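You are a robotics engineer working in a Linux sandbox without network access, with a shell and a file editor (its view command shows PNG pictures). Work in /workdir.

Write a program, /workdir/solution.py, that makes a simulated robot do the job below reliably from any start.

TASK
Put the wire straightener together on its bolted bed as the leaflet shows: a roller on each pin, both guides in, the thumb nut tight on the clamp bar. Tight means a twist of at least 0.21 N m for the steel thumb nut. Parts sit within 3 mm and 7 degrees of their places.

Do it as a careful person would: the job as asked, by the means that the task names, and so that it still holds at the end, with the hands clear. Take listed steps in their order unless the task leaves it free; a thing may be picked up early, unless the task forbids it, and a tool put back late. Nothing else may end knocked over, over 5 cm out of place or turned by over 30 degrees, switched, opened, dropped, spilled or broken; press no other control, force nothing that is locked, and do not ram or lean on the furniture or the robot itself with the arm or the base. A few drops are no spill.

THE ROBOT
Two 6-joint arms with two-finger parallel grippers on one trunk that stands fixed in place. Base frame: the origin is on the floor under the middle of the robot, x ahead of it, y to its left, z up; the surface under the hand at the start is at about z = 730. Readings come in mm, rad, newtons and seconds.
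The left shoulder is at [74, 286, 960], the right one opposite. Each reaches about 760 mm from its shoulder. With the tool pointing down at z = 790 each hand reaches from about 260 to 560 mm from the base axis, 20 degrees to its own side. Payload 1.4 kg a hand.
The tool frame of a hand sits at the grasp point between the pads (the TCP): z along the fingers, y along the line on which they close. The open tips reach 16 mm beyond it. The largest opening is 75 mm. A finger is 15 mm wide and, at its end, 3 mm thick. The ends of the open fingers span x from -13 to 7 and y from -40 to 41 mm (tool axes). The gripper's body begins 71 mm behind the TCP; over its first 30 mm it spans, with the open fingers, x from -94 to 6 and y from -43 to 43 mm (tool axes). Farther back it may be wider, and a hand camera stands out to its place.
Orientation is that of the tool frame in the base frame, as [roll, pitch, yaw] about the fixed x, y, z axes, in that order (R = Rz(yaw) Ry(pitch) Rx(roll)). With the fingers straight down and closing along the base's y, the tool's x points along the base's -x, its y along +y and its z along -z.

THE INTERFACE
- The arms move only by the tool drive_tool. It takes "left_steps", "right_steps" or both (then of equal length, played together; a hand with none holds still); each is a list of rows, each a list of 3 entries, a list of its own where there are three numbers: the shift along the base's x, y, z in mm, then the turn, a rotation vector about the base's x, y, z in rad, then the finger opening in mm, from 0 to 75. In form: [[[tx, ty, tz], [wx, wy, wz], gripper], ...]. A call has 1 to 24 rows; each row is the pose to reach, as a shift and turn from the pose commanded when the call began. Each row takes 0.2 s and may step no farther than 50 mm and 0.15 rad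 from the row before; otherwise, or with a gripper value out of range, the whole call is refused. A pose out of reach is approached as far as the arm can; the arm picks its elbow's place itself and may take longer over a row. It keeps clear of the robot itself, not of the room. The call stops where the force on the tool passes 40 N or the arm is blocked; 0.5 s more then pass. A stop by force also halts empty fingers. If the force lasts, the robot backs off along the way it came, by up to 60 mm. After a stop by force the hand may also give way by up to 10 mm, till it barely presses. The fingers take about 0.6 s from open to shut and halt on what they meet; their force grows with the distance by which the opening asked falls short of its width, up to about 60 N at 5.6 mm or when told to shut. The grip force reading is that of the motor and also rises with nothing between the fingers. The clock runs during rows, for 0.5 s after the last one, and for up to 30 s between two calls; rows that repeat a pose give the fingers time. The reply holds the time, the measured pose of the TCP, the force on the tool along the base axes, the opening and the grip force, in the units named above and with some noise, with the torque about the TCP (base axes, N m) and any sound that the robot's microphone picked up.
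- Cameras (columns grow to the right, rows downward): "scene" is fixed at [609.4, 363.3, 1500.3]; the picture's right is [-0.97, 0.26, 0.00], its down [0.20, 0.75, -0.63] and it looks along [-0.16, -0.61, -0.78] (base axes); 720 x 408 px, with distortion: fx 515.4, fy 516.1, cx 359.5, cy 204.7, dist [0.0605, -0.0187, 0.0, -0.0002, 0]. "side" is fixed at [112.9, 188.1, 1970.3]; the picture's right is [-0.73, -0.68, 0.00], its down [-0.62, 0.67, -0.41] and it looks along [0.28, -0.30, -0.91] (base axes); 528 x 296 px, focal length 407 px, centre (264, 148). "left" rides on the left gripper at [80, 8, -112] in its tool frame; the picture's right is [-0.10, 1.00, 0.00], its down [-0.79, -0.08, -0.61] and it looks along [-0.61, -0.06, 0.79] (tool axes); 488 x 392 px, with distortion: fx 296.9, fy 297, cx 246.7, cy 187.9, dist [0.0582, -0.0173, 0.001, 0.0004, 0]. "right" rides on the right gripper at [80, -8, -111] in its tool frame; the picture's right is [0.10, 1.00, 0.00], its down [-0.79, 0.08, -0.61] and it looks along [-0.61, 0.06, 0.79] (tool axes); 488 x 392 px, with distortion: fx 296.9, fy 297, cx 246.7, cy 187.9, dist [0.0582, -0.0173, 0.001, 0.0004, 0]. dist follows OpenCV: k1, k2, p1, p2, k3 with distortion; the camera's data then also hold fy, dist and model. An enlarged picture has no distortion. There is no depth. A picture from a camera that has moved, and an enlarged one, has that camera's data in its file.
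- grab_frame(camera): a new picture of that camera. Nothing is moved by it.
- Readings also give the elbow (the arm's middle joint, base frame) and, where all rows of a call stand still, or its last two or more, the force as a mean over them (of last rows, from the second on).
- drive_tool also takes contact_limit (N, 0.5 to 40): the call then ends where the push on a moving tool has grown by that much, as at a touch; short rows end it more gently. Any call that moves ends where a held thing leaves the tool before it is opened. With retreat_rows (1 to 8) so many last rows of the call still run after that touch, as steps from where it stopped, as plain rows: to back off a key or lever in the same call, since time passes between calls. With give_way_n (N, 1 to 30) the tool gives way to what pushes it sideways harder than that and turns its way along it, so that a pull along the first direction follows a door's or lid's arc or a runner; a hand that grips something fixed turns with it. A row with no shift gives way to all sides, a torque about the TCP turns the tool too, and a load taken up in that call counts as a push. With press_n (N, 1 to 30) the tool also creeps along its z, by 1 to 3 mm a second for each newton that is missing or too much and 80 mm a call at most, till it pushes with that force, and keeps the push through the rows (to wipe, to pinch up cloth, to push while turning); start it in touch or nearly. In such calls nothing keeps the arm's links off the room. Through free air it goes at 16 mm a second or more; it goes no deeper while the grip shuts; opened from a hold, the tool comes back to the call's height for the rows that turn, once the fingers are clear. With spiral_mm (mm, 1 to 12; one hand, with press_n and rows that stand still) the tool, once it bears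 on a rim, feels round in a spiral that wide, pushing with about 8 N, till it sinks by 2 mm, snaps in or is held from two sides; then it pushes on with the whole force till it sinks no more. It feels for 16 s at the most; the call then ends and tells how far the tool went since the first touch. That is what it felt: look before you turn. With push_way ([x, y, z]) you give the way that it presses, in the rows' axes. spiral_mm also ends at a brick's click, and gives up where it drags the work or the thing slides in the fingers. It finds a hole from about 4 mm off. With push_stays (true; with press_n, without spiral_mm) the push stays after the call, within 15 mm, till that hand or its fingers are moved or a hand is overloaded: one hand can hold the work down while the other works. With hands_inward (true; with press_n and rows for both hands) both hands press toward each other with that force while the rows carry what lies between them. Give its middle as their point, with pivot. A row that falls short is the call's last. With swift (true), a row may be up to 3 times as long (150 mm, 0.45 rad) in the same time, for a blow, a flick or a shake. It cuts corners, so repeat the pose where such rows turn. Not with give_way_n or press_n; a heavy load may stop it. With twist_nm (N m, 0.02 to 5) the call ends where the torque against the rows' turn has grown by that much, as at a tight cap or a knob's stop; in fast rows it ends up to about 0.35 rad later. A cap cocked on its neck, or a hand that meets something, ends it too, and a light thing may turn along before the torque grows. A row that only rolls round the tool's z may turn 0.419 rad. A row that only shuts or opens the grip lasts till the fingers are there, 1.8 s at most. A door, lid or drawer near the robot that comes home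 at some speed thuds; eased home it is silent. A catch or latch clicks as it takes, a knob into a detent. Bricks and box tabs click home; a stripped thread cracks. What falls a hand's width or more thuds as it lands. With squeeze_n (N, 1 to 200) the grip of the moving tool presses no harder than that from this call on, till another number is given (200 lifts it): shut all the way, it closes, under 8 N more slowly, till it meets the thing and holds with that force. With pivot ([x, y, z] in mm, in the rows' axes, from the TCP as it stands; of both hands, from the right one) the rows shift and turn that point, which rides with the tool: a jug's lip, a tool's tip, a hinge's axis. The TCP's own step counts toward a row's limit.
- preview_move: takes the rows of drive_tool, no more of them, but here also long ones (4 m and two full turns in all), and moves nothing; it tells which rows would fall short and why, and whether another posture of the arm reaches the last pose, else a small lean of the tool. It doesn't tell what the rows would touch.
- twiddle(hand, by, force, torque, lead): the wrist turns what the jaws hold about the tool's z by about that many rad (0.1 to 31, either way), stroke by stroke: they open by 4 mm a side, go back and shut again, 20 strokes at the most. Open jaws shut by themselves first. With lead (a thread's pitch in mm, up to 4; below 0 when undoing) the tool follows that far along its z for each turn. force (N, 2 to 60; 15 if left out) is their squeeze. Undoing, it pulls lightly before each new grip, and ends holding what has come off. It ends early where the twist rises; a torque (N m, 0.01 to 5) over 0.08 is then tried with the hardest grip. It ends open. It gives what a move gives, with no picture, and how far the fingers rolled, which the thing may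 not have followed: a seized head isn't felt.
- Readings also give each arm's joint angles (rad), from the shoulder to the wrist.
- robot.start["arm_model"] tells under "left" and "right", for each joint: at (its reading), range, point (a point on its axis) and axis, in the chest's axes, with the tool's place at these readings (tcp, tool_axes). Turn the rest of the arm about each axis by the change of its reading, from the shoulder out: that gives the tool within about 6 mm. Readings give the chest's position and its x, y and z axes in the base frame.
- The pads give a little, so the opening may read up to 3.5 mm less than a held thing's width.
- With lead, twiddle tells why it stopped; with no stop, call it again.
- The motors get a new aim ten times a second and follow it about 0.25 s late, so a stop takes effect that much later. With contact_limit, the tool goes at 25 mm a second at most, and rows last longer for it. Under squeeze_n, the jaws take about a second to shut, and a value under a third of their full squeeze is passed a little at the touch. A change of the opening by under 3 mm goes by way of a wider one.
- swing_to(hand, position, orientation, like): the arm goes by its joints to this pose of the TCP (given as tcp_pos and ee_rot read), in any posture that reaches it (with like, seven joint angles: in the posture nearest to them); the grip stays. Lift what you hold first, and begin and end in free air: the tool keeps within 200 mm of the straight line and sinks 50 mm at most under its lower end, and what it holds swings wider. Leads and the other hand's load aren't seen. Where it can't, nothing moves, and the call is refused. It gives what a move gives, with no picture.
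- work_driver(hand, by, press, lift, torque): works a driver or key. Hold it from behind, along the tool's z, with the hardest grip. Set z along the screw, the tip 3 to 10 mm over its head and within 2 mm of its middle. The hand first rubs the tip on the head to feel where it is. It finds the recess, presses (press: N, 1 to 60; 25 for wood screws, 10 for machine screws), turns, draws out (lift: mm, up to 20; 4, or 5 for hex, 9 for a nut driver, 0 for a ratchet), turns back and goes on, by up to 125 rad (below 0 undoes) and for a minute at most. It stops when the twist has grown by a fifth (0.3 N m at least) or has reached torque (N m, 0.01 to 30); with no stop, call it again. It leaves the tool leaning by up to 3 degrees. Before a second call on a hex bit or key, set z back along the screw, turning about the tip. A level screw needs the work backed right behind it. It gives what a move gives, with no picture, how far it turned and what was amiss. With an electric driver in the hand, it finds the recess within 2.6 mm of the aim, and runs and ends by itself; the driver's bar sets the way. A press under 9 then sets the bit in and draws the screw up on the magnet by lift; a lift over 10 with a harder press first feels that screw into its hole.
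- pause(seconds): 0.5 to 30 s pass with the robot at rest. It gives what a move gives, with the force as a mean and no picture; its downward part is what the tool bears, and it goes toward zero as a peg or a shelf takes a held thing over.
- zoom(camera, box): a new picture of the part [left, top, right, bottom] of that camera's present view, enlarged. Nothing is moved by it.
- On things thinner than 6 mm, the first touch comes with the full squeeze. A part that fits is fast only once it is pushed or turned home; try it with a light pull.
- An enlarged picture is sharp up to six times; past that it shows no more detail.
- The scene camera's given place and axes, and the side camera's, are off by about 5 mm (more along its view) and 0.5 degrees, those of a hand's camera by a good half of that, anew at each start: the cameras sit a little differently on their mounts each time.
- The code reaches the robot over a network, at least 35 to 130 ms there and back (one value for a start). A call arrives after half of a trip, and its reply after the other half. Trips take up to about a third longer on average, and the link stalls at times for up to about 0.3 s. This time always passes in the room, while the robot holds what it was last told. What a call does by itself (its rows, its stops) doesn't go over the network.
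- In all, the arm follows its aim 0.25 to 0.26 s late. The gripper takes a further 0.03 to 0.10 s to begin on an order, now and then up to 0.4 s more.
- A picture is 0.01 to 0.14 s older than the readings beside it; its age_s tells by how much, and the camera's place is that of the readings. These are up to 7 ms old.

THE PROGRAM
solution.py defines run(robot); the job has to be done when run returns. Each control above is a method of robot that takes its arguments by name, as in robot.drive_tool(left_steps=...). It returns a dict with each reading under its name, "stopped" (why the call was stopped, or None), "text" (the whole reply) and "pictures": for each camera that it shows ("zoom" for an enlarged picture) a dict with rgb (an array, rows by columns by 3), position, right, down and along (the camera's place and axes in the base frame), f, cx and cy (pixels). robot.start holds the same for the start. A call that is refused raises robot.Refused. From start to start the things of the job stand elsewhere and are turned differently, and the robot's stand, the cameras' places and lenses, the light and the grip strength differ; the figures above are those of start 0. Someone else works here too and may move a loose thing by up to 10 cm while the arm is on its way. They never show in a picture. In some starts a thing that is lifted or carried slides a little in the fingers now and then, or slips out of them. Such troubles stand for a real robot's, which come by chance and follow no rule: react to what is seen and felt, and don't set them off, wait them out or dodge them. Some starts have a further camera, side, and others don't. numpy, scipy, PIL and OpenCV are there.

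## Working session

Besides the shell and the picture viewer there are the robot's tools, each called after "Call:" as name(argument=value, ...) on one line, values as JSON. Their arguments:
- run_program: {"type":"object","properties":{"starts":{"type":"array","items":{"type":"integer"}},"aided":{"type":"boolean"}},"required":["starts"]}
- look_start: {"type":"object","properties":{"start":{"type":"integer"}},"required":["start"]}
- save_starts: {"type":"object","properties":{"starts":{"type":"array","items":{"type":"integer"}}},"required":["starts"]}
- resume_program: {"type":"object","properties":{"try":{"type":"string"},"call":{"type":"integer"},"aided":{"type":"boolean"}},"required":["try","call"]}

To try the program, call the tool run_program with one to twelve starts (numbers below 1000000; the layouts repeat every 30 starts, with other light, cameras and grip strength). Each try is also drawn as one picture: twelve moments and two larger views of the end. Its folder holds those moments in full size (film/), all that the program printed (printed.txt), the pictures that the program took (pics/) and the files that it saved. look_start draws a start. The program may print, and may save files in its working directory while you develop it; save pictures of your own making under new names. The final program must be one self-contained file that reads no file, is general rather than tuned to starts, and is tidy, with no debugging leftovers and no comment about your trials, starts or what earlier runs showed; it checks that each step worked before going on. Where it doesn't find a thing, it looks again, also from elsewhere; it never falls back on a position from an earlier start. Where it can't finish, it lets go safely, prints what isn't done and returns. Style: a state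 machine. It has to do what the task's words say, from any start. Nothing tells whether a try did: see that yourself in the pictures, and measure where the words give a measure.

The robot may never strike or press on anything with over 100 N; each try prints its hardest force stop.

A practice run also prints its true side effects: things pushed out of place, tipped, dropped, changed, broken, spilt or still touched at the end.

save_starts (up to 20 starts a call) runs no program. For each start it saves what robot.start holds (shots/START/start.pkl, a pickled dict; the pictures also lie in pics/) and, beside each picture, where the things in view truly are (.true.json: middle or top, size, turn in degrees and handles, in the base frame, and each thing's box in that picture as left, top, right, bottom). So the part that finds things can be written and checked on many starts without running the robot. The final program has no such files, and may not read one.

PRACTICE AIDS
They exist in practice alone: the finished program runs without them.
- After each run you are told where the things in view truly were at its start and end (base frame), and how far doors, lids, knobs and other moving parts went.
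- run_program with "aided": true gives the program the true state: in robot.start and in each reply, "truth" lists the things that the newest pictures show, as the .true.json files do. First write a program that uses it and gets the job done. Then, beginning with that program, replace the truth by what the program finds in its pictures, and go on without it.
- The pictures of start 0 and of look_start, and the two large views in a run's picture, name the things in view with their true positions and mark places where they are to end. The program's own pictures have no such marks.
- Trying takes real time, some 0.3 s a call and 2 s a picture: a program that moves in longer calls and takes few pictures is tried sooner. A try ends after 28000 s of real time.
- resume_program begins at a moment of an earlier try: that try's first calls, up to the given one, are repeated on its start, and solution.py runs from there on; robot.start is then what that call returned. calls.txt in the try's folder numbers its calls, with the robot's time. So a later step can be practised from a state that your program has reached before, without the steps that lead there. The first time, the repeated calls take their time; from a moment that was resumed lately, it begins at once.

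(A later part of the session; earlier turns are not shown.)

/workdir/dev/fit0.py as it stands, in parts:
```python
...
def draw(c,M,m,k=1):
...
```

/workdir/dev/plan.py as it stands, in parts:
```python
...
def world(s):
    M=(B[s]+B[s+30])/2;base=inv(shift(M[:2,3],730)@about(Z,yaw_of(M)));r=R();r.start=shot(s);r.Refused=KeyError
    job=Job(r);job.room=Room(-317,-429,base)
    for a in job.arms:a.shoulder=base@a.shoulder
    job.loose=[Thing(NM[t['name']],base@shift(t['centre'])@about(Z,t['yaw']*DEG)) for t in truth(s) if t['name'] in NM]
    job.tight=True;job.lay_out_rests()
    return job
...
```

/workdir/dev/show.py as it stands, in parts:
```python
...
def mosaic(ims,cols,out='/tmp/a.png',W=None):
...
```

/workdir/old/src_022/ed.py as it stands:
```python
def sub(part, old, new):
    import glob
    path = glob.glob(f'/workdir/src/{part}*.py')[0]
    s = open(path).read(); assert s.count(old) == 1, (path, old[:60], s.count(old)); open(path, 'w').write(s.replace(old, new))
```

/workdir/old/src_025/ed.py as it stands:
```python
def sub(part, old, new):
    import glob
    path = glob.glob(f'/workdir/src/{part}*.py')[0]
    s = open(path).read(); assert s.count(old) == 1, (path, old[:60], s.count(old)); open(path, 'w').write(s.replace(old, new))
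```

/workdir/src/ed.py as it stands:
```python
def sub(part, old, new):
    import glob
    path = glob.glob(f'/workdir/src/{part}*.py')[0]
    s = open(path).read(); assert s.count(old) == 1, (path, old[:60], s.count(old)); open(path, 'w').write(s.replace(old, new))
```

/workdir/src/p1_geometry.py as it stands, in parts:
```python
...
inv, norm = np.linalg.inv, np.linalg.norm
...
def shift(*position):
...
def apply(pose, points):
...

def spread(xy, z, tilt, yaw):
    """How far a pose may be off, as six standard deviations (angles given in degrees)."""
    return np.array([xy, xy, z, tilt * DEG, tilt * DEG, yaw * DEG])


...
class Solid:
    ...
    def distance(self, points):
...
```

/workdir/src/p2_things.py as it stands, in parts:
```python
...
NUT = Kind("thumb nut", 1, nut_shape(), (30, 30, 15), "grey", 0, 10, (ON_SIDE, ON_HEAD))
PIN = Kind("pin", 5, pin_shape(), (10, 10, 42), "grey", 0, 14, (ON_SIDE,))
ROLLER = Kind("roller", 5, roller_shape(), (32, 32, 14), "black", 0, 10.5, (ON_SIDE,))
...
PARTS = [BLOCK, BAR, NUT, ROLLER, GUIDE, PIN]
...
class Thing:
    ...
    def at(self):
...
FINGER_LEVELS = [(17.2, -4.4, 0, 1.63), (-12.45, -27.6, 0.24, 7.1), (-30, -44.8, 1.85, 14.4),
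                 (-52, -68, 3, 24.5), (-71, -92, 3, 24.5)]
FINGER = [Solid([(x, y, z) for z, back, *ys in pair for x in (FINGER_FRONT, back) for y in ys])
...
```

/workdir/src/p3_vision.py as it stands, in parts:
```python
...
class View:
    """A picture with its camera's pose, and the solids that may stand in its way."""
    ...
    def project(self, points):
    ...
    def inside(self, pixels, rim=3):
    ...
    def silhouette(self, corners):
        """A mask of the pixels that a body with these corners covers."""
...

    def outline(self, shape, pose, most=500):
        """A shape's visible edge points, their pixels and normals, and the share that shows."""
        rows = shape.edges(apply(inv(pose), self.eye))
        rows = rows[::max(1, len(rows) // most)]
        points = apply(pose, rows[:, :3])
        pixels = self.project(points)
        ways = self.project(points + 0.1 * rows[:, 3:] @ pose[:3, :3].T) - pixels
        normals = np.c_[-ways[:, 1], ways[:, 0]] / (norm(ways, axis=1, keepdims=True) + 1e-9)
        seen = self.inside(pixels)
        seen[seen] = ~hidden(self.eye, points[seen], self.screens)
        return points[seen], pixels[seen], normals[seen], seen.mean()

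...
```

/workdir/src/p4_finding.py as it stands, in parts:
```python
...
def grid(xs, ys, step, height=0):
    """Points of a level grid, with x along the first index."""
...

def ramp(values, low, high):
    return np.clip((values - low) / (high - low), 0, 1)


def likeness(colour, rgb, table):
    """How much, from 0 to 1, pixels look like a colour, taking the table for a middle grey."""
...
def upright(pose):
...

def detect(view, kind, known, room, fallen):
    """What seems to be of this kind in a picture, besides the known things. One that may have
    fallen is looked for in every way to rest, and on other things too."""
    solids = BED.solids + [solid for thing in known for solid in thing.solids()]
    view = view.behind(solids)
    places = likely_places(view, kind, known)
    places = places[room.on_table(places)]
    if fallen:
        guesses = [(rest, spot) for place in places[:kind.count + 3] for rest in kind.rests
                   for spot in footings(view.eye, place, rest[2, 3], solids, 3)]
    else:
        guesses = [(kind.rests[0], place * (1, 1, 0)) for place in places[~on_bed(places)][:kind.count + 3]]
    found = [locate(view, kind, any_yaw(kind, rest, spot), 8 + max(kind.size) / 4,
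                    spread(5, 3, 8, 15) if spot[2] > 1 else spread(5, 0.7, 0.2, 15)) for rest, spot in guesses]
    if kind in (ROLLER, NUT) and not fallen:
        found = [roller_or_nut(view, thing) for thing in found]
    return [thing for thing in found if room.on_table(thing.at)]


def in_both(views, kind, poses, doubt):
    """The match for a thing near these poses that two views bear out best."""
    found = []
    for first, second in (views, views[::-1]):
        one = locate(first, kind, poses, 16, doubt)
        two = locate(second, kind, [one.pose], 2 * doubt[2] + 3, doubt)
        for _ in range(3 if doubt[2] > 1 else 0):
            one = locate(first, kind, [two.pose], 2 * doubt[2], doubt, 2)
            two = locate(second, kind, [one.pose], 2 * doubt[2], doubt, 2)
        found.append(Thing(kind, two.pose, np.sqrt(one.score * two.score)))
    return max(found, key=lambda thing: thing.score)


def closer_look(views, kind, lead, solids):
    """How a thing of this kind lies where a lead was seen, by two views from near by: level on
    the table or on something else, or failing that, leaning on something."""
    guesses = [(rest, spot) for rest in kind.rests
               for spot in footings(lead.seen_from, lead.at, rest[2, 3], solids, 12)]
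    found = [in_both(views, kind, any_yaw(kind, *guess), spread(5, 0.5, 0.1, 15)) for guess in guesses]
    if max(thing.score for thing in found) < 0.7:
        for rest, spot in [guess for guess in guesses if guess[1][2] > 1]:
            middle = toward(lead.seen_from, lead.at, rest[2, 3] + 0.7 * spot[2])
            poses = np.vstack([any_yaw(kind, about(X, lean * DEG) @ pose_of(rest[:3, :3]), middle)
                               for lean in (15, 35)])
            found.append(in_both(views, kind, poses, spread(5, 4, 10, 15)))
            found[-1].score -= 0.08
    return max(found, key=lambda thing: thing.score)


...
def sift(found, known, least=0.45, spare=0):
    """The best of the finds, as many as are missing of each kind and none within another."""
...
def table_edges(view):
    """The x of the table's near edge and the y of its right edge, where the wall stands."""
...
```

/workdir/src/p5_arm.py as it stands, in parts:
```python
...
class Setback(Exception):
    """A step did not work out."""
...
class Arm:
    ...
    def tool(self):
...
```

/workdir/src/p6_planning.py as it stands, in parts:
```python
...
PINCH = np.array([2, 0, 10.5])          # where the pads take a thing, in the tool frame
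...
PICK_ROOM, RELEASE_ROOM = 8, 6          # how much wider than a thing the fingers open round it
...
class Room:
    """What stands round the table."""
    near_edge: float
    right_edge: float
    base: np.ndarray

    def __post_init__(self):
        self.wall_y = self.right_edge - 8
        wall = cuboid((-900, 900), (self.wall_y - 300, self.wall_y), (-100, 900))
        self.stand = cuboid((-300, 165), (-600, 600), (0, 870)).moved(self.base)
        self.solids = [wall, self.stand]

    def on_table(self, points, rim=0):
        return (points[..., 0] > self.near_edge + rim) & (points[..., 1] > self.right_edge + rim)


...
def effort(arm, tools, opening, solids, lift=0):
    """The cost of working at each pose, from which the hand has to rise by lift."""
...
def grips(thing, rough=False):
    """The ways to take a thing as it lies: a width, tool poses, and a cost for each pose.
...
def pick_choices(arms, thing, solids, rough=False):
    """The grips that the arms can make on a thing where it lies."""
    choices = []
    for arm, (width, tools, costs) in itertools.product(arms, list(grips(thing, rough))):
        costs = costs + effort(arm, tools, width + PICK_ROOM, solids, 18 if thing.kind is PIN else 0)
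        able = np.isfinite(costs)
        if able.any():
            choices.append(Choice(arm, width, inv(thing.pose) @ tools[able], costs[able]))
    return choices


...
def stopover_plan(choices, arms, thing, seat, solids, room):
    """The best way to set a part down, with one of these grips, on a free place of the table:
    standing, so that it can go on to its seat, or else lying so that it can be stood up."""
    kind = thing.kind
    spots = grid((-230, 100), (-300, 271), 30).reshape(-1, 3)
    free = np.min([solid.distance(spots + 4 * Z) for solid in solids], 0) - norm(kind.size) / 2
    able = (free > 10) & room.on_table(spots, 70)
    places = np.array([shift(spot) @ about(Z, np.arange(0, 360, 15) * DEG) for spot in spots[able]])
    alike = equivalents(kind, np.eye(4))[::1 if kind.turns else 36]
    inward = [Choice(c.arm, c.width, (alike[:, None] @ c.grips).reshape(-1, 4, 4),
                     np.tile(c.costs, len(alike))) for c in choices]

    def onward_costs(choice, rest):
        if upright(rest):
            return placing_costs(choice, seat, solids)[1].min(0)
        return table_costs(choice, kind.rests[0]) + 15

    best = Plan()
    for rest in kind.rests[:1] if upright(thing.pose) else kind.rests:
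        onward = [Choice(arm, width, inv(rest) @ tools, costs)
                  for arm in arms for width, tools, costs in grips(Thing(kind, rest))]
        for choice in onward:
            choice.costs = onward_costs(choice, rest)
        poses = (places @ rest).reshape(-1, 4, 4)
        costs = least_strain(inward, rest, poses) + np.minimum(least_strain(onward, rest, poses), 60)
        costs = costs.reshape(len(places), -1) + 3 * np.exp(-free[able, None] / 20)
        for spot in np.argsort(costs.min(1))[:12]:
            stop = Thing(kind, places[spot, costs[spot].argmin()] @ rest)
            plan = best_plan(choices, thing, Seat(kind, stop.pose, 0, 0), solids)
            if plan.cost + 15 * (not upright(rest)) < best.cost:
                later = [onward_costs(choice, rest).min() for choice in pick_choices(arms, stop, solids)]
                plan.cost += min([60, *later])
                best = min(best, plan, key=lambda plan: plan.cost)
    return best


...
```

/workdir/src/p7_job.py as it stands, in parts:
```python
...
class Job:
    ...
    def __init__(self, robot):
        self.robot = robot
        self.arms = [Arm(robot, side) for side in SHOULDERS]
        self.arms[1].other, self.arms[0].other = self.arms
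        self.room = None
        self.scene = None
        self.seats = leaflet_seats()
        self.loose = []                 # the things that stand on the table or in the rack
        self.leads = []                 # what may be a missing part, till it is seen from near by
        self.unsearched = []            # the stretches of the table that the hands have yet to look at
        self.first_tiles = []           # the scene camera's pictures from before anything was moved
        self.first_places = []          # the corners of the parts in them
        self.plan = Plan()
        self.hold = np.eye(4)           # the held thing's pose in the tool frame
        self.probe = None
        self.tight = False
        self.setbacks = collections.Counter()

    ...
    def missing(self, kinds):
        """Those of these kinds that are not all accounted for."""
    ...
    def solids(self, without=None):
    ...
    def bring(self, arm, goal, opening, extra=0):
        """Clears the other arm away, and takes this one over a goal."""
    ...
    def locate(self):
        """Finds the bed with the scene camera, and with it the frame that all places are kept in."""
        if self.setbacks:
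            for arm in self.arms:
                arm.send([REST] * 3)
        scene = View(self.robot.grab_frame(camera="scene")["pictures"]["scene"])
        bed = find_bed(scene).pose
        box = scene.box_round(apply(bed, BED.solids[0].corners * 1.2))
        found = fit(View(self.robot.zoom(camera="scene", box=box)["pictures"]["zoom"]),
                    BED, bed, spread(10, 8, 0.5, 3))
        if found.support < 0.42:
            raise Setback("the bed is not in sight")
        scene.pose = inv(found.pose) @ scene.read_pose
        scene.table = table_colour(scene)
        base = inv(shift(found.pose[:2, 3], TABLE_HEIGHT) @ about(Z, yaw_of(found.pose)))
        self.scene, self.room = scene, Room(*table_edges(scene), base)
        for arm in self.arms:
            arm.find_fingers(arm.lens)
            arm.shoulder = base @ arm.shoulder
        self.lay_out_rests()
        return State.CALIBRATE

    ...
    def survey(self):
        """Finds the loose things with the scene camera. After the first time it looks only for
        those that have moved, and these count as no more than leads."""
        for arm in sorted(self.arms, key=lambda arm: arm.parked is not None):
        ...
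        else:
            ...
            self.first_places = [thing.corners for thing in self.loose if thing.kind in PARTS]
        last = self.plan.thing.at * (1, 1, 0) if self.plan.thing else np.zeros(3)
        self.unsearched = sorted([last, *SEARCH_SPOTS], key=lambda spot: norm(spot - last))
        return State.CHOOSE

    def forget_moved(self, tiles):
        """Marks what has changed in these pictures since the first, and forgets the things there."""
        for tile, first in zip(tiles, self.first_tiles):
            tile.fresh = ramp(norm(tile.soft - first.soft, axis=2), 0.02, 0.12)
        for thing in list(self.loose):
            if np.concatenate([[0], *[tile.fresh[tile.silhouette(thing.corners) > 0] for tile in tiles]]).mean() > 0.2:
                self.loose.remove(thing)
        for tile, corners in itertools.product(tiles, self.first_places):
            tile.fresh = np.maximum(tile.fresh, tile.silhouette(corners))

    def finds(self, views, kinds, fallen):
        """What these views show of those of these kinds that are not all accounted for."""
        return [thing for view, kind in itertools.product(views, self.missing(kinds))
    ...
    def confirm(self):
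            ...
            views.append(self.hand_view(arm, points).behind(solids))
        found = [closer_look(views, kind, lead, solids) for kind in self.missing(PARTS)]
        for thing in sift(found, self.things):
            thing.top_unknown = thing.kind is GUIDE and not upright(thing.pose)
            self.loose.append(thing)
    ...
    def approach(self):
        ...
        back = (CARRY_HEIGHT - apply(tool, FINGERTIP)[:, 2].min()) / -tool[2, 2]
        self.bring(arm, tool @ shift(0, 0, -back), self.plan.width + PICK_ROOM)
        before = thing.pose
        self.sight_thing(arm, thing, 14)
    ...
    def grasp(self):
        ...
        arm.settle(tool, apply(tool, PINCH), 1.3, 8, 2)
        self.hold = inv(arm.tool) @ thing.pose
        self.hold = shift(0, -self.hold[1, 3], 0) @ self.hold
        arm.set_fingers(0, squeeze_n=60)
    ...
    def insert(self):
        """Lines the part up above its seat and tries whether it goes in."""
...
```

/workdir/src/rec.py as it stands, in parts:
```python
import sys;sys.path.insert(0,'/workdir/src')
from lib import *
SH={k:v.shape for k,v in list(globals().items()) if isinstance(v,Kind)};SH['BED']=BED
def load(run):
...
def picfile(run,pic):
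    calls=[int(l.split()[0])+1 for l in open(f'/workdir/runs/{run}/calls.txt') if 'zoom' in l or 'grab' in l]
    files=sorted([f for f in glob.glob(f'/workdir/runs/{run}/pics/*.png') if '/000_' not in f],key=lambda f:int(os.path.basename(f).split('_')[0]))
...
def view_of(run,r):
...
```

View /workdir/runs/026_start0/film.png

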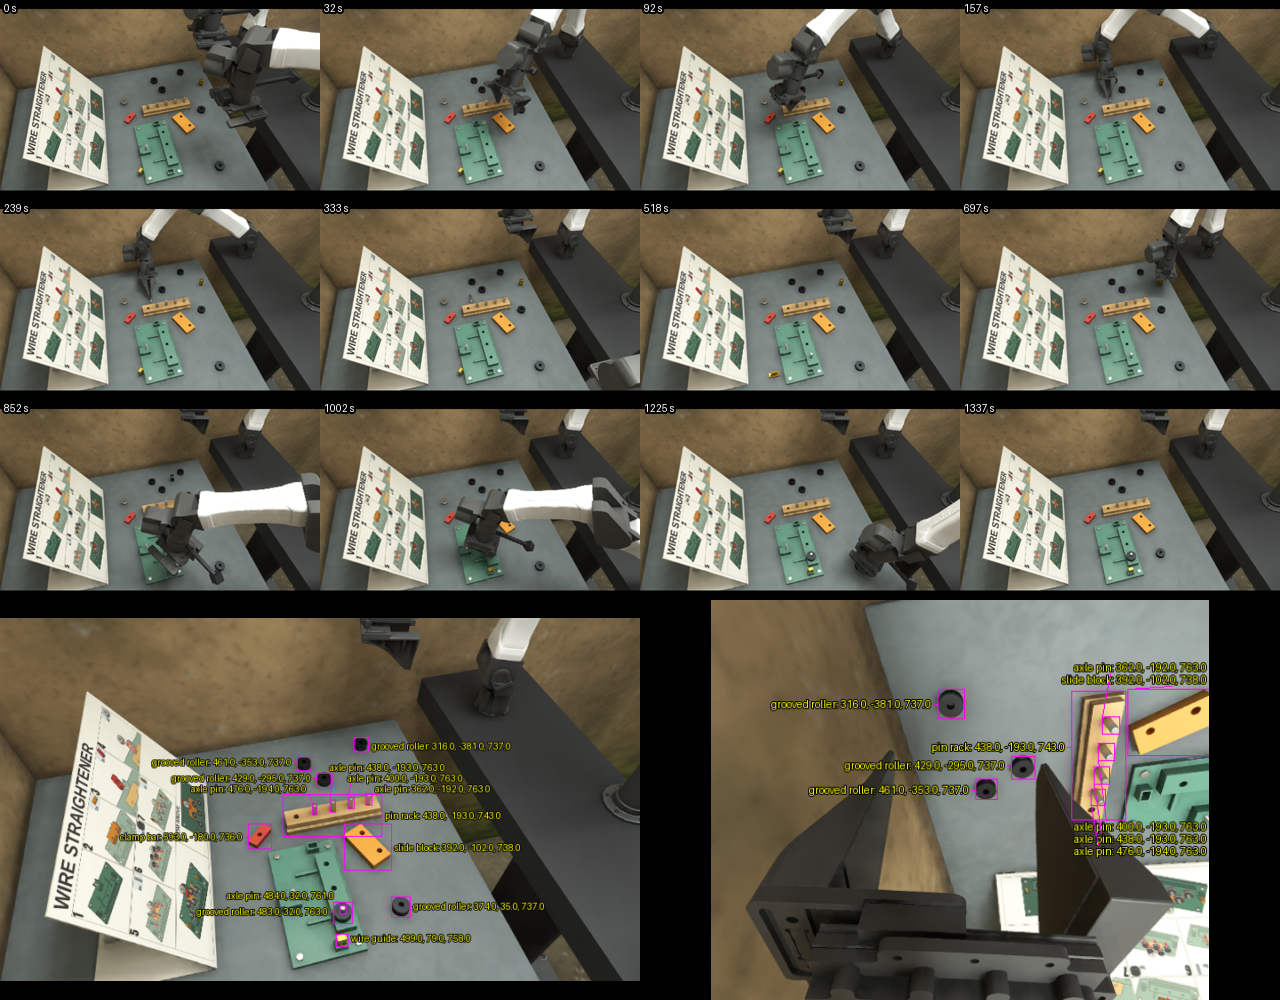

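```bash
cd /workdir && awk '($1>=250 && $1<=252) || ($1>=357 && $1<=363) || ($1>=481 && $1<=485)' runs/026_start0/log.txt | grep -vE "BOTH.*-> 0\.[0-3]" | cut -c1-170; python3 - <<'EOF'
import sys;sys.path.insert(0,'/workdir/src')
from rec import *
run='026_start0';R=load(run);ims=[]
calls=[int(l.split()[0])+1 for l in open(f'/workdir/runs/{run}/calls.txt') if 'zoom' in l or 'grab' in l]
for p in sorted({r['pic'] for r in R if 'other' in r}):
    if p not in (63,364,482,486):continue
    r=max([r for r in R if r['pic']==p and 'other' in r],key=lambda r:r['support'])
    for rr in (dict(r,view=r['other'],pic=calls[calls.index(p)-1]),r):
        ims.append(draw(view_of(run,rr),[(SH[r['shape']],r['pose'])],1,True,.8,f"{rr['pic']} {r['shape']} {r['support']:.2f}"))
mosaic(ims,4,W=400)
EOF
```

```text
 250  575.7   glide l (-178.7 274.4 87.5 yaw 165 lean 31.3) miss [0.0 0.8 0.2 | 0.3 0.1 0.1] F [ 0.2  1.2 -2.6] gap 28.0
 250  575.7 CHOOSE cpu 177
 250  575.7   PLAN guide left cost 6.2 width 16 pick (-162.6 268.0 17.1 yaw 165 lean 35.0) place (-31.7 213.1 25.7 yaw 165 lean 55.0) STOPOVER
 250  575.7 APPROACH cpu 178
 251  581.2   travel l (-116.3 255.6 85.6 yaw 165 lean 35.0) miss [39.2 -9.2 -28.4 | -2.4 -11.1 -0.1] F [-5.7  1.4 -0.6] gap 23.9
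 252  581.2   locate guide pic 253 score 0.32 [-4.0 2.0 -5.8 | -0.1 0.1 179.8] (-174.0 272.0 -0.8 yaw 148 lean 89.9)
 252  581.2   SETBACK Setback in APPROACH: the guide is not where it was truth [-167.7  265.1    5. ] yaw -15 tilt 90
 252  581.2    truth [-167.7  265.1    5. ] yaw -15 tilt 90
 252  581.2 RECOVER cpu 178
 357  840.0   BOTH roller z 7 axis z 1.00 x 0 -> 0.71 (-61.3 -335.5 4.3 yaw -0 lean 0.1)
 357  840.0   CONFIRMED rol -61,-336,4 0.71;truth [ -56.9 -337.4    7. ] yaw -99 tilt 0
 357  840.0 CHOOSE cpu 272
 357  840.0 CONFIRM cpu 272
 358  846.1   travel r (-264.7 -337.1 265.0 yaw 165 lean 0.0) miss [-2.5 -0.5 2.5 | -0.1 0.2 0.1] F [ 2.8 -0.6  0.9] gap 74.8
 360  853.1   travel l (-50.1 113.1 116.5 yaw 116 lean 5.0) miss [0.6 0.5 1.9 | -0.1 -0.2 0.2] F [ 1.  -0.6  0.8] gap 74.3
 362  857.5   travel l (-69.8 76.9 116.5 yaw -174 lean 5.0) miss [-2.3 1.8 -1.2 | 0.3 0.5 -0.7] F [-1.2  1.6  1.1] gap 74.3
 363  857.5   BOTH guide z 34 axis z 0.00 x 0 -> 0.43 (-49.3 82.9 32.9 yaw -90 lean 90.0)
 363  857.5   BOTH guide z 31 axis z 0.00 x 1 -> 0.43 (-43.8 70.2 30.1 yaw -103 lean 90.0)
 363  857.5   BOTH guide z 36 axis z 0.97 x 0 -> 0.48 (-32.0 69.1 35.1 yaw -90 lean 17.6)
 363  857.5   BOTH guide z 25 axis z 0.97 x 0 -> 0.50 (-30.0 67.7 28.8 yaw -88 lean 19.4)
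 363  857.5   BOTH guide z 15 axis z -0.26 x 0 -> 0.55 (-39.9 73.2 19.9 yaw -90 lean 89.9)
 363  857.5   BOTH guide z 23 axis z -0.26 x 1 -> 0.41 (-55.2 60.2 25.7 yaw -179 lean 89.8)
 363  857.5   BOTH guide z 12 axis z -0.26 x 1 -> 0.41 (-40.9 77.8 30.1 yaw 121 lean 73.3)
 363  857.5   CONFIRMED gui~ -40,73,20 0.47;truth [-20.9  94.8  28. ] yaw 90 tilt 0
 363  857.5 CHOOSE cpu 297
 363  857.5 CONFIRM cpu 297
 481 1166.9   BOTH nut z 33 axis z 1.00 x 0 -> 0.51 (-41.8 53.0 38.1 yaw 1 lean 0.1)
 481 1166.9   BOTH nut z 25 axis z 0.97 x 0 -> 0.61 (-47.8 53.9 45.9 yaw 21 lean 0.7)
 481 1166.9   BOTH nut z 33 axis z -0.26 x 0 -> 0.52 (-40.8 61.8 48.9 yaw -122 lean 1.3)
 481 1166.9   BOTH nut z 25 axis z -0.97 x 0 -> 0.52 (-47.6 53.8 50.8 yaw 19 lean 1.0)
 481 1166.9   BOTH guide z 34 axis z 0.00 x 0 -> 0.46 (-43.0 81.1 31.9 yaw 90 lean 89.9)
 481 1166.9   BOTH guide z 17 axis z 0.00 x 0 -> 0.52 (-39.6 73.3 18.9 yaw 90 lean 90.0)
 481 1166.9   BOTH guide z 31 axis z 0.00 x 1 -> 0.43 (-44.3 70.0 30.5 yaw 173 lean 90.0)
 481 1166.9   BOTH guide z 25 axis z 0.97 x 0 -> 0.53 (-51.7 72.1 32.9 yaw -95 lean 8.4)
 481 1166.9   BOTH guide z 15 axis z -0.26 x 0 -> 0.55 (-60.2 67.4 3.9 yaw 179 lean 75.5)
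 481 1166.9   BOTH guide z 23 axis z -0.26 x 1 -> 0.56 (-38.6 70.3 28.4 yaw -15 lean 82.7)
 481 1166.9   BOTH guide z 12 axis z -0.26 x 1 -> 0.52 (-38.1 70.3 27.6 yaw -16 lean 83.3)
 481 1166.9   CONFIRMED gui~ -40,73,19 0.52;truth [-20.9  94.8  28. ] yaw 90 tilt 0
 481 1166.9 CHOOSE cpu 397
 481 1166.9 CONFIRM cpu 397
 482 1193.4   travel l (-202.4 153.5 116.5 yaw 109 lean 5.0) miss [0.2 -0.2 -0.4 | 0.1 -0.0 0.4] F [ 2.4 -1.6  0.3] gap 74.8
 484 1197.8   travel l (-226.4 120.0 116.5 yaw 179 lean 5.0) miss [-1.9 1.8 -0.8 | 0.2 0.3 -0.3] F [ 0.5 -0.8  0.8] gap 74.8
 485 1197.8   BOTH nut z 22 axis z 1.00 x 0 -> 0.59 (-203.1 117.2 20.9 yaw 1 lean 0.1)
 485 1197.8   BOTH nut z 8 axis z 1.00 x 0 -> 0.43 (-197.4 116.3 9.5 yaw 0 lean 0.1)
 485 1197.8   BOTH nut z 22 axis z -1.00 x 0 -> 0.42 (-201.4 116.8 22.6 yaw 0 lean 0.0)
 485 1197.8   BOTH nut z 18 axis z 0.97 x 0 -> 0.63 (-205.4 117.4 23.7 yaw 150 lean 3.3)
 485 1197.8   BOTH nut z 18 axis z -0.97 x 0 -> 0.41 (-205.1 117.3 28.6 yaw 138 lean 3.3)
 485 1197.8   CONFIRMED nut -203,117,21 0.59;truth [-106.4  210.4   14. ] yaw 12 tilt 90
 485 1197.8 CHOOSE cpu 404
 485 1197.8   X cannot lay
 485 1197.8   PLAN thumb nut left cost 1.4 width 29 pick (-205.4 119.9 35.8 yaw 130 lean 30.0) place (35.0 1.8 72.3 yaw 149 lean 30.1) seat
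 485 1197.8 APPROACH cpu 413
```

View /tmp/a.png

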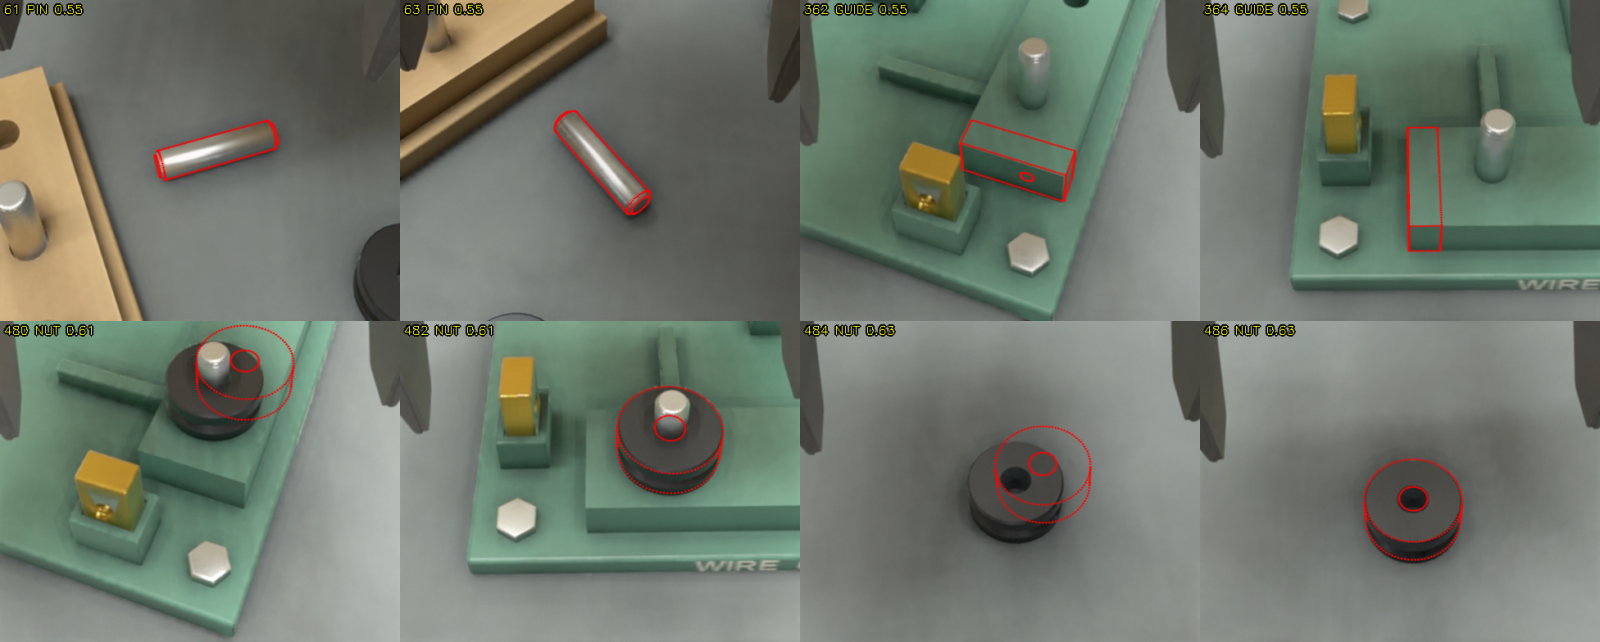

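```bash
cd /workdir && cat > /tmp/e3.py <<'EOF'
import sys; sys.path.insert(0,'/workdir/src')
from ed import sub
sub('p2','''(-52, -68, 3, 24.5), (-71, -92, 3, 24.5)]''','''(-50, -92, 3, 24.5), (-71, -94, 3, 24.5)]''')
sub('p4','''    return [thing for thing in found if room.on_table(thing.at)]


def in_both''','''    return [thing for thing in found if room.on_table(thing.at) and not (fallen and sunk(thing, solids))]


def in_both''')
sub('p4','''def detect(view, kind, known, room, fallen):''','''def sunk(thing, solids):
    """Whether the upper half of a thing would lie within one of the solids."""
    points = (thing.at + thing.corners) / 2
    points[:, 2] = np.maximum(points[:, 2], thing.at[2])
    return any(solid.distance(points).min() < -1.5 for solid in solids)


def detect(view, kind, known, room, fallen):''')
sub('p4','''        found.append(Thing(kind, two.pose, np.sqrt(one.score * two.score)))
''','''        agreement = ramp(norm(one.at - two.at), 9, 4.5)
        found.append(Thing(kind, two.pose, np.sqrt(one.score * two.score) * agreement))
''')
sub('p4','''    if max(thing.score for thing in found) < 0.7:
''','''    if max(thing.score for thing in found) < 0.55:
''')
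sub('p4','''            found[-1].score -= 0.08
    return max(found, key=lambda thing: thing.score)
''','''            found[-1].score -= 0.06
    return [thing for thing in found if not sunk(thing, solids)]
''')
sub('p4','''    """How a thing of this kind lies where a lead was seen, by two views from near by: level on
    the table or on something else, or failing that, leaning on something."""''','''    """How a thing of this kind may lie where a lead was seen, by two views from near by: level
    on the table or on something else, or failing that, leaning on something."""''')
sub('p7','''        found = [closer_look(views, kind, lead, solids) for kind in self.missing(PARTS)]
''','''        kinds = self.missing([ROLLER, NUT]) if lead.kind in (ROLLER, NUT) else [lead.kind]
        found = [thing for kind in kinds for thing in closer_look(views, kind, lead, solids)]
''')
sub('p7','''        for thing in sift(found, self.things):
''','''        for thing in sift(found, self.things)[:1]:
''')
sub('p7','''        self.first_places = []          # the corners of the parts in them
''','''        self.first_places = []          # the corners of the parts in them
        self.last_tiles = []
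''')
sub('p7','''        last = self.plan.thing.at * (1, 1, 0) if self.plan.thing else np.zeros(3)
        self.unsearched''','''        self.last_tiles = tiles
        last = self.plan.thing.at * (1, 1, 0) if self.plan.thing else np.zeros(3)
        self.unsearched''')
s=open('/workdir/src/p7_job.py').read()
a=s.index('    def forget_moved'); b=s.index('    def finds')
s=s[:a]+'''    def forget_moved(self, tiles):
        """Forgets the things whose places look different from last time, and marks the pixels
        that have changed since the first time or showed a part then."""
        changes = [tile.change_since(last) for tile, last in zip(tiles, self.last_tiles)]
        for thing in list(self.loose):
            there = [change[tile.silhouette(thing.corners) > 0] for tile, change in zip(tiles, changes)]
            if np.concatenate([[0], *there]).mean() > 0.2:
                self.loose.remove(thing)
        for tile, first in zip(tiles, self.first_tiles):
            tile.fresh = np.max([tile.change_since(first), *map(tile.silhouette, self.first_places)], 0)

'''+s[b:]
open('/workdir/src/p7_job.py','w').write(s)
sub('p3','''    def outline(self, shape, pose, most=500):''','''    def change_since(self, earlier):
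        """How much, from 0 to 1, each pixel differs from an earlier picture of the same view."""
        return ramp(norm(self.soft - earlier.soft, axis=2), 0.02, 0.12)

    def outline(self, shape, pose, most=500):''')
sub('p4','''def ramp(values, low, high):
    return np.clip((values - low) / (high - low), 0, 1)


''','')
sub('p1','''def spread(xy''','''def ramp(values, low, high):
    return np.clip((values - low) / (high - low), 0, 1)


def spread(xy''')
# stopovers in sight
sub('p6','''    base: np.ndarray

''','''    base: np.ndarray
    scene: View

''')
sub('p6','''    spots = grid((-230, 100), (-300, 271), 30).reshape(-1, 3)
''','''    spots = grid((-230, 100), (-300, 181), 30).reshape(-1, 3)
''')
sub('p6','''    able = (free > 10) & room.on_table(spots, 70)
''','''    able = (free > 10) & room.on_table(spots, 70)
    unseen = ~room.scene.inside(room.scene.project(spots), 15)
    drawbacks = (3 * np.exp(-free / 20) + norm(spots, axis=1) / 200 + 4 * unseen)[able]
''')
sub('p6','''        costs = costs.reshape(len(places), -1) + 3 * np.exp(-free[able, None] / 20)
''','''        costs = costs.reshape(len(places), -1) + drawbacks[:, None]
''')
sub('p6','''            if plan.cost + 15 * (not upright(rest)) < best.cost:
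''','''            plan.cost += drawbacks[spot]
            if plan.cost + 15 * (not upright(rest)) < best.cost:
''')
sub('p7','''Room(*table_edges(scene), base)''','''Room(*table_edges(scene), base, scene)''')
sub('p6','''    choices = []
    for arm, (width, tools, costs) in itertools.product(arms, list(grips(thing, rough))):
        costs = costs + effort(arm, tools, width + PICK_ROOM, solids, 18 if thing.kind is PIN else 0)
''','''    choices, lift = [], 50 if not upright(thing.pose) else 18 if thing.kind is PIN else 0
    for arm, (width, tools, costs) in itertools.product(arms, list(grips(thing, rough))):
        costs = costs + effort(arm, tools, width + PICK_ROOM, solids, lift)
''')
sub('p7','''        self.bring(arm, tool @ shift(0, 0, -back), self.plan.width + PICK_ROOM)
''','''        back *= 1 if tool[2, 0] < 0.2 else 0.5
        self.bring(arm, tool @ shift(0, 0, -back), self.plan.width + PICK_ROOM)
''')
sub('p7','''        self.hold = inv(arm.tool) @ thing.pose
''','''        if apply(arm.tool, PINCH)[2] > apply(tool, PINCH)[2] + 5:
            raise Setback(f"the hand does not get down to the {thing.kind.name}")
        self.hold = inv(arm.tool) @ thing.pose
''')
s=open('/workdir/dev/plan.py').read()
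s=s.replace("job.room=Room(-317,-429,base)","scene=View(r.start['pictures']['scene']);scene.pose=base@scene.pose;job.room=Room(-317,-429,base,scene)")
open('/workdir/dev/plan.py','w').write(s)
EOF
python3 /tmp/e3.py; cat runs/02[0-6]*/log.txt | grep -B1 -E "fingers 0 ->" | grep glide | sed -E 's/.*miss \[[-0-9.]+ [-0-9.]+ ([-0-9.]+).*/\1/' | sort -n | tail -22 | tr '\n' ' '; (python3 dev/plan.py 0,1,2,3,4,5,6,7,8,9 all > /tmp/o1.txt 2>&1 &) ; python3 dev/plan.py 10,11,12,13,14,15,16,17,18,19 all > /tmp/o2.txt 2>&1; sleep 10; cat /tmp/o1.txt /tmp/o2.txt | sed -E 's/(pin|rol):[lr][-0-9>]+\/[0-2] //g'
```

```text
1.5 1.5 1.5 1.7 1.7 1.7 1.8 1.9 2.2 2.7 3.3 4.0 5.8 6.4 7.1 7.3 10.3 71.6 189.6 193.6 204.3 244.7 0 blo:r25>25/4 bar:r30>30/2 nut:r30>30/1 gui:r10>10/1 gui:l30>30/2 sweep r 30 110
1 blo:l20>20/3 bar:r30>30/2 nut:r20>20/0 gui:r10>10/0 gui:r20>20/1 sweep r 10 230
2 blo:r25>25/4 bar:r40>40/5 nut:r25>25/1 gui:r10>10/0 gui:r35>35/3 sweep r 30 110
3 blo:l30>30/5 bar:l35>35/3 nut:l30>30/1 gui:r10>10/1 gui:r35>35/2 sweep r 30 110
4 blo:l45>45/6 bar:r25>25/2 nut:r25>25/0 rol:r40>40/3 gui:r10>10/1 gui:l15>15/0 sweep r 30 130
5 blo:l50>50/9 bar:r50>50/8 nut:r35>35/2 rol:r35>35/3 gui:r15>15/2 gui:l30>30/3 sweep r 40 90
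6 [blo l w44 50>50 69,266->-170,180 /18 1s] blo:r50>50/8 bar:r40>40/4 nut:r35>35/2 rol:r45>45/4 gui:r20>20/0 [gui l w16 55>55 121,42->-140,0 /15 1s] gui:l25>25/1 sweep r 40 80
7 [blo l w44 35>35 85,175->-170,180 /12 1s] blo:r50>50/8 bar:r40>40/3 nut:r35>35/2 gui:r20>20/1 gui:r45>45/3 sweep r 45 100
8 [blo l w44 10>10 -16,226->-200,180 /5 1s] blo:r20>20/3 bar:r20>20/3 nut:r25>25/0 gui:r10>10/0 gui:l20>20/0 sweep r 30 130
9 blo:l15>15/4 bar:l50>50/7 nut:l10>10/0 rol:r45>45/3 rol:l50>50/6 gui:l10>10/1 gui:l35>35/3 sweep l 0 240
10 [blo l w44 10>10 16,176->-140,60 /5 1s] blo:r15>15/3 bar:r-25>-25/7 nut:r20>20/0 gui:r10>10/0 gui:r45>45/5 sweep r 15 150
11 blo:l20>20/3 bar:r35>35/7 nut:r20>20/0 gui:r10>10/0 gui:r25>25/2 sweep r 20 160
12 blo:l35>35/6 [bar r w22 -20>-20 -151,-385->-200,-60 /8 1s] bar:r30>30/2 nut:r30>30/1 gui:r10>10/1 gui:l20>20/1 sweep r 35 110
13 blo:r40>40/9 bar:r40>40/3 nut:r35>35/2 gui:r15>15/1 gui:r45>45/12 sweep r 40 90
14 blo:r45>45/13 bar:r40>40/3 nut:r35>35/2 gui:r55>55/9 [gui r w16 55>55 -26,-414->-170,30 /13 1s] gui:l20>20/1 sweep r 40 80
15 [blo l w44 20>20 7,226->-170,60 /9 1s] blo:r45>45/7 bar:r35>35/4 nut:r35>35/1 rol:r50>50/6 gui:r25>25/1 gui:l20>20/1 sweep r 40 90
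16 [blo l w44 15>15 -40,191->-170,180 /8 1s] blo:r40>40/6 bar:r35>35/3 nut:r30>30/1 gui:r15>15/0 [gui l w13 55>55 119,104->-170,0 /9 1s] gui:l25>25/1 sweep r 40 105
17 blo:r20>20/4 bar:r25>25/1 nut:r25>25/0 gui:r10>10/0 gui:r25>25/1 sweep r 25 130
18 [blo l w44 10>10 -130,112->-170,150 /9 1s] blo:r45>45/7 [bar r w50 40>40 -109,-395->-140,90 /9 1s] bar:r40>40/3 nut:r35>35/2 rol:r50>50/4 gui:r15>15/1 gui:l35>35/2 sweep r 40 90
19 [blo l w44 10>10 -184,161->-170,180 /6 1s] blo:r15>15/4 bar:r20>20/1 nut:r-20>-20/5 rol:r-10>-10/3 gui:r10>10/0 gui:r25>25/1 sweep r 20 150
```

```bash
cd /workdir && ls && ls src runs | head -100 && wc -l src/p*.py && cat build.sh
```

```text
build.sh
dev
old
pics
runs
shots
solution.py
src
start0
runs:
002_start0
003_start0
005_start0
006_start0
007_start0
008_start14
008_start19
008_start5
008_start9
009_start0
009_start30
010_start1
010_start10
010_start12
010_start14
010_start15
010_start16
010_start17
010_start19
010_start2
010_start4
010_start5
010_start9
011_start0
011_start1
012_start0
013_start1
013_start11
014_start0
015_start0
015_start1
015_start17
015_start4
016_start0
016_start1
016_start11
016_start12
016_start17
016_start2
016_start3
016_start4
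016_start5
017_start0
017_start11
017_start12
017_start17
017_start2
017_start4
017_start5
018_start0
018_start1
018_start7
019_start0
019_start7
020_start0
020_start1
020_start12
020_start2
020_start4
020_start5
020_start7
020_start9
021_start0
021_start4
022_start1
022_start5
022_start7
022_start9
023_start4
024_start10
024_start13
024_start19
024_start3
024_start9
025_start0
025_start11
025_start17
026_start0
026_start17

src:
debug.py
ed.py
lg.sh
lib.py
p1_geometry.py
p2_things.py
p3_vision.py
p4_finding.py
p5_arm.py
p6_planning.py
p7_job.py
rec.py
x_block.py
x_drop.py
x_drop1.py
x_lay.py
x_lay1.py
x_roller.py
   202 src/p1_geometry.py
   178 src/p2_things.py
   228 src/p3_vision.py
   293 src/p4_finding.py
   279 src/p5_arm.py
   312 src/p6_planning.py
   792 src/p7_job.py
  2284 total
#!/bin/bash
cd /workdir/src; cat p[0-9]*.py "$@" > ../solution.py; cd /tmp; python3 -c "
import runpy; g=runpy.run_path('/workdir/solution.py'); 'log' in g and g['log']('ok')"; wc -l /workdir/solution.py
```

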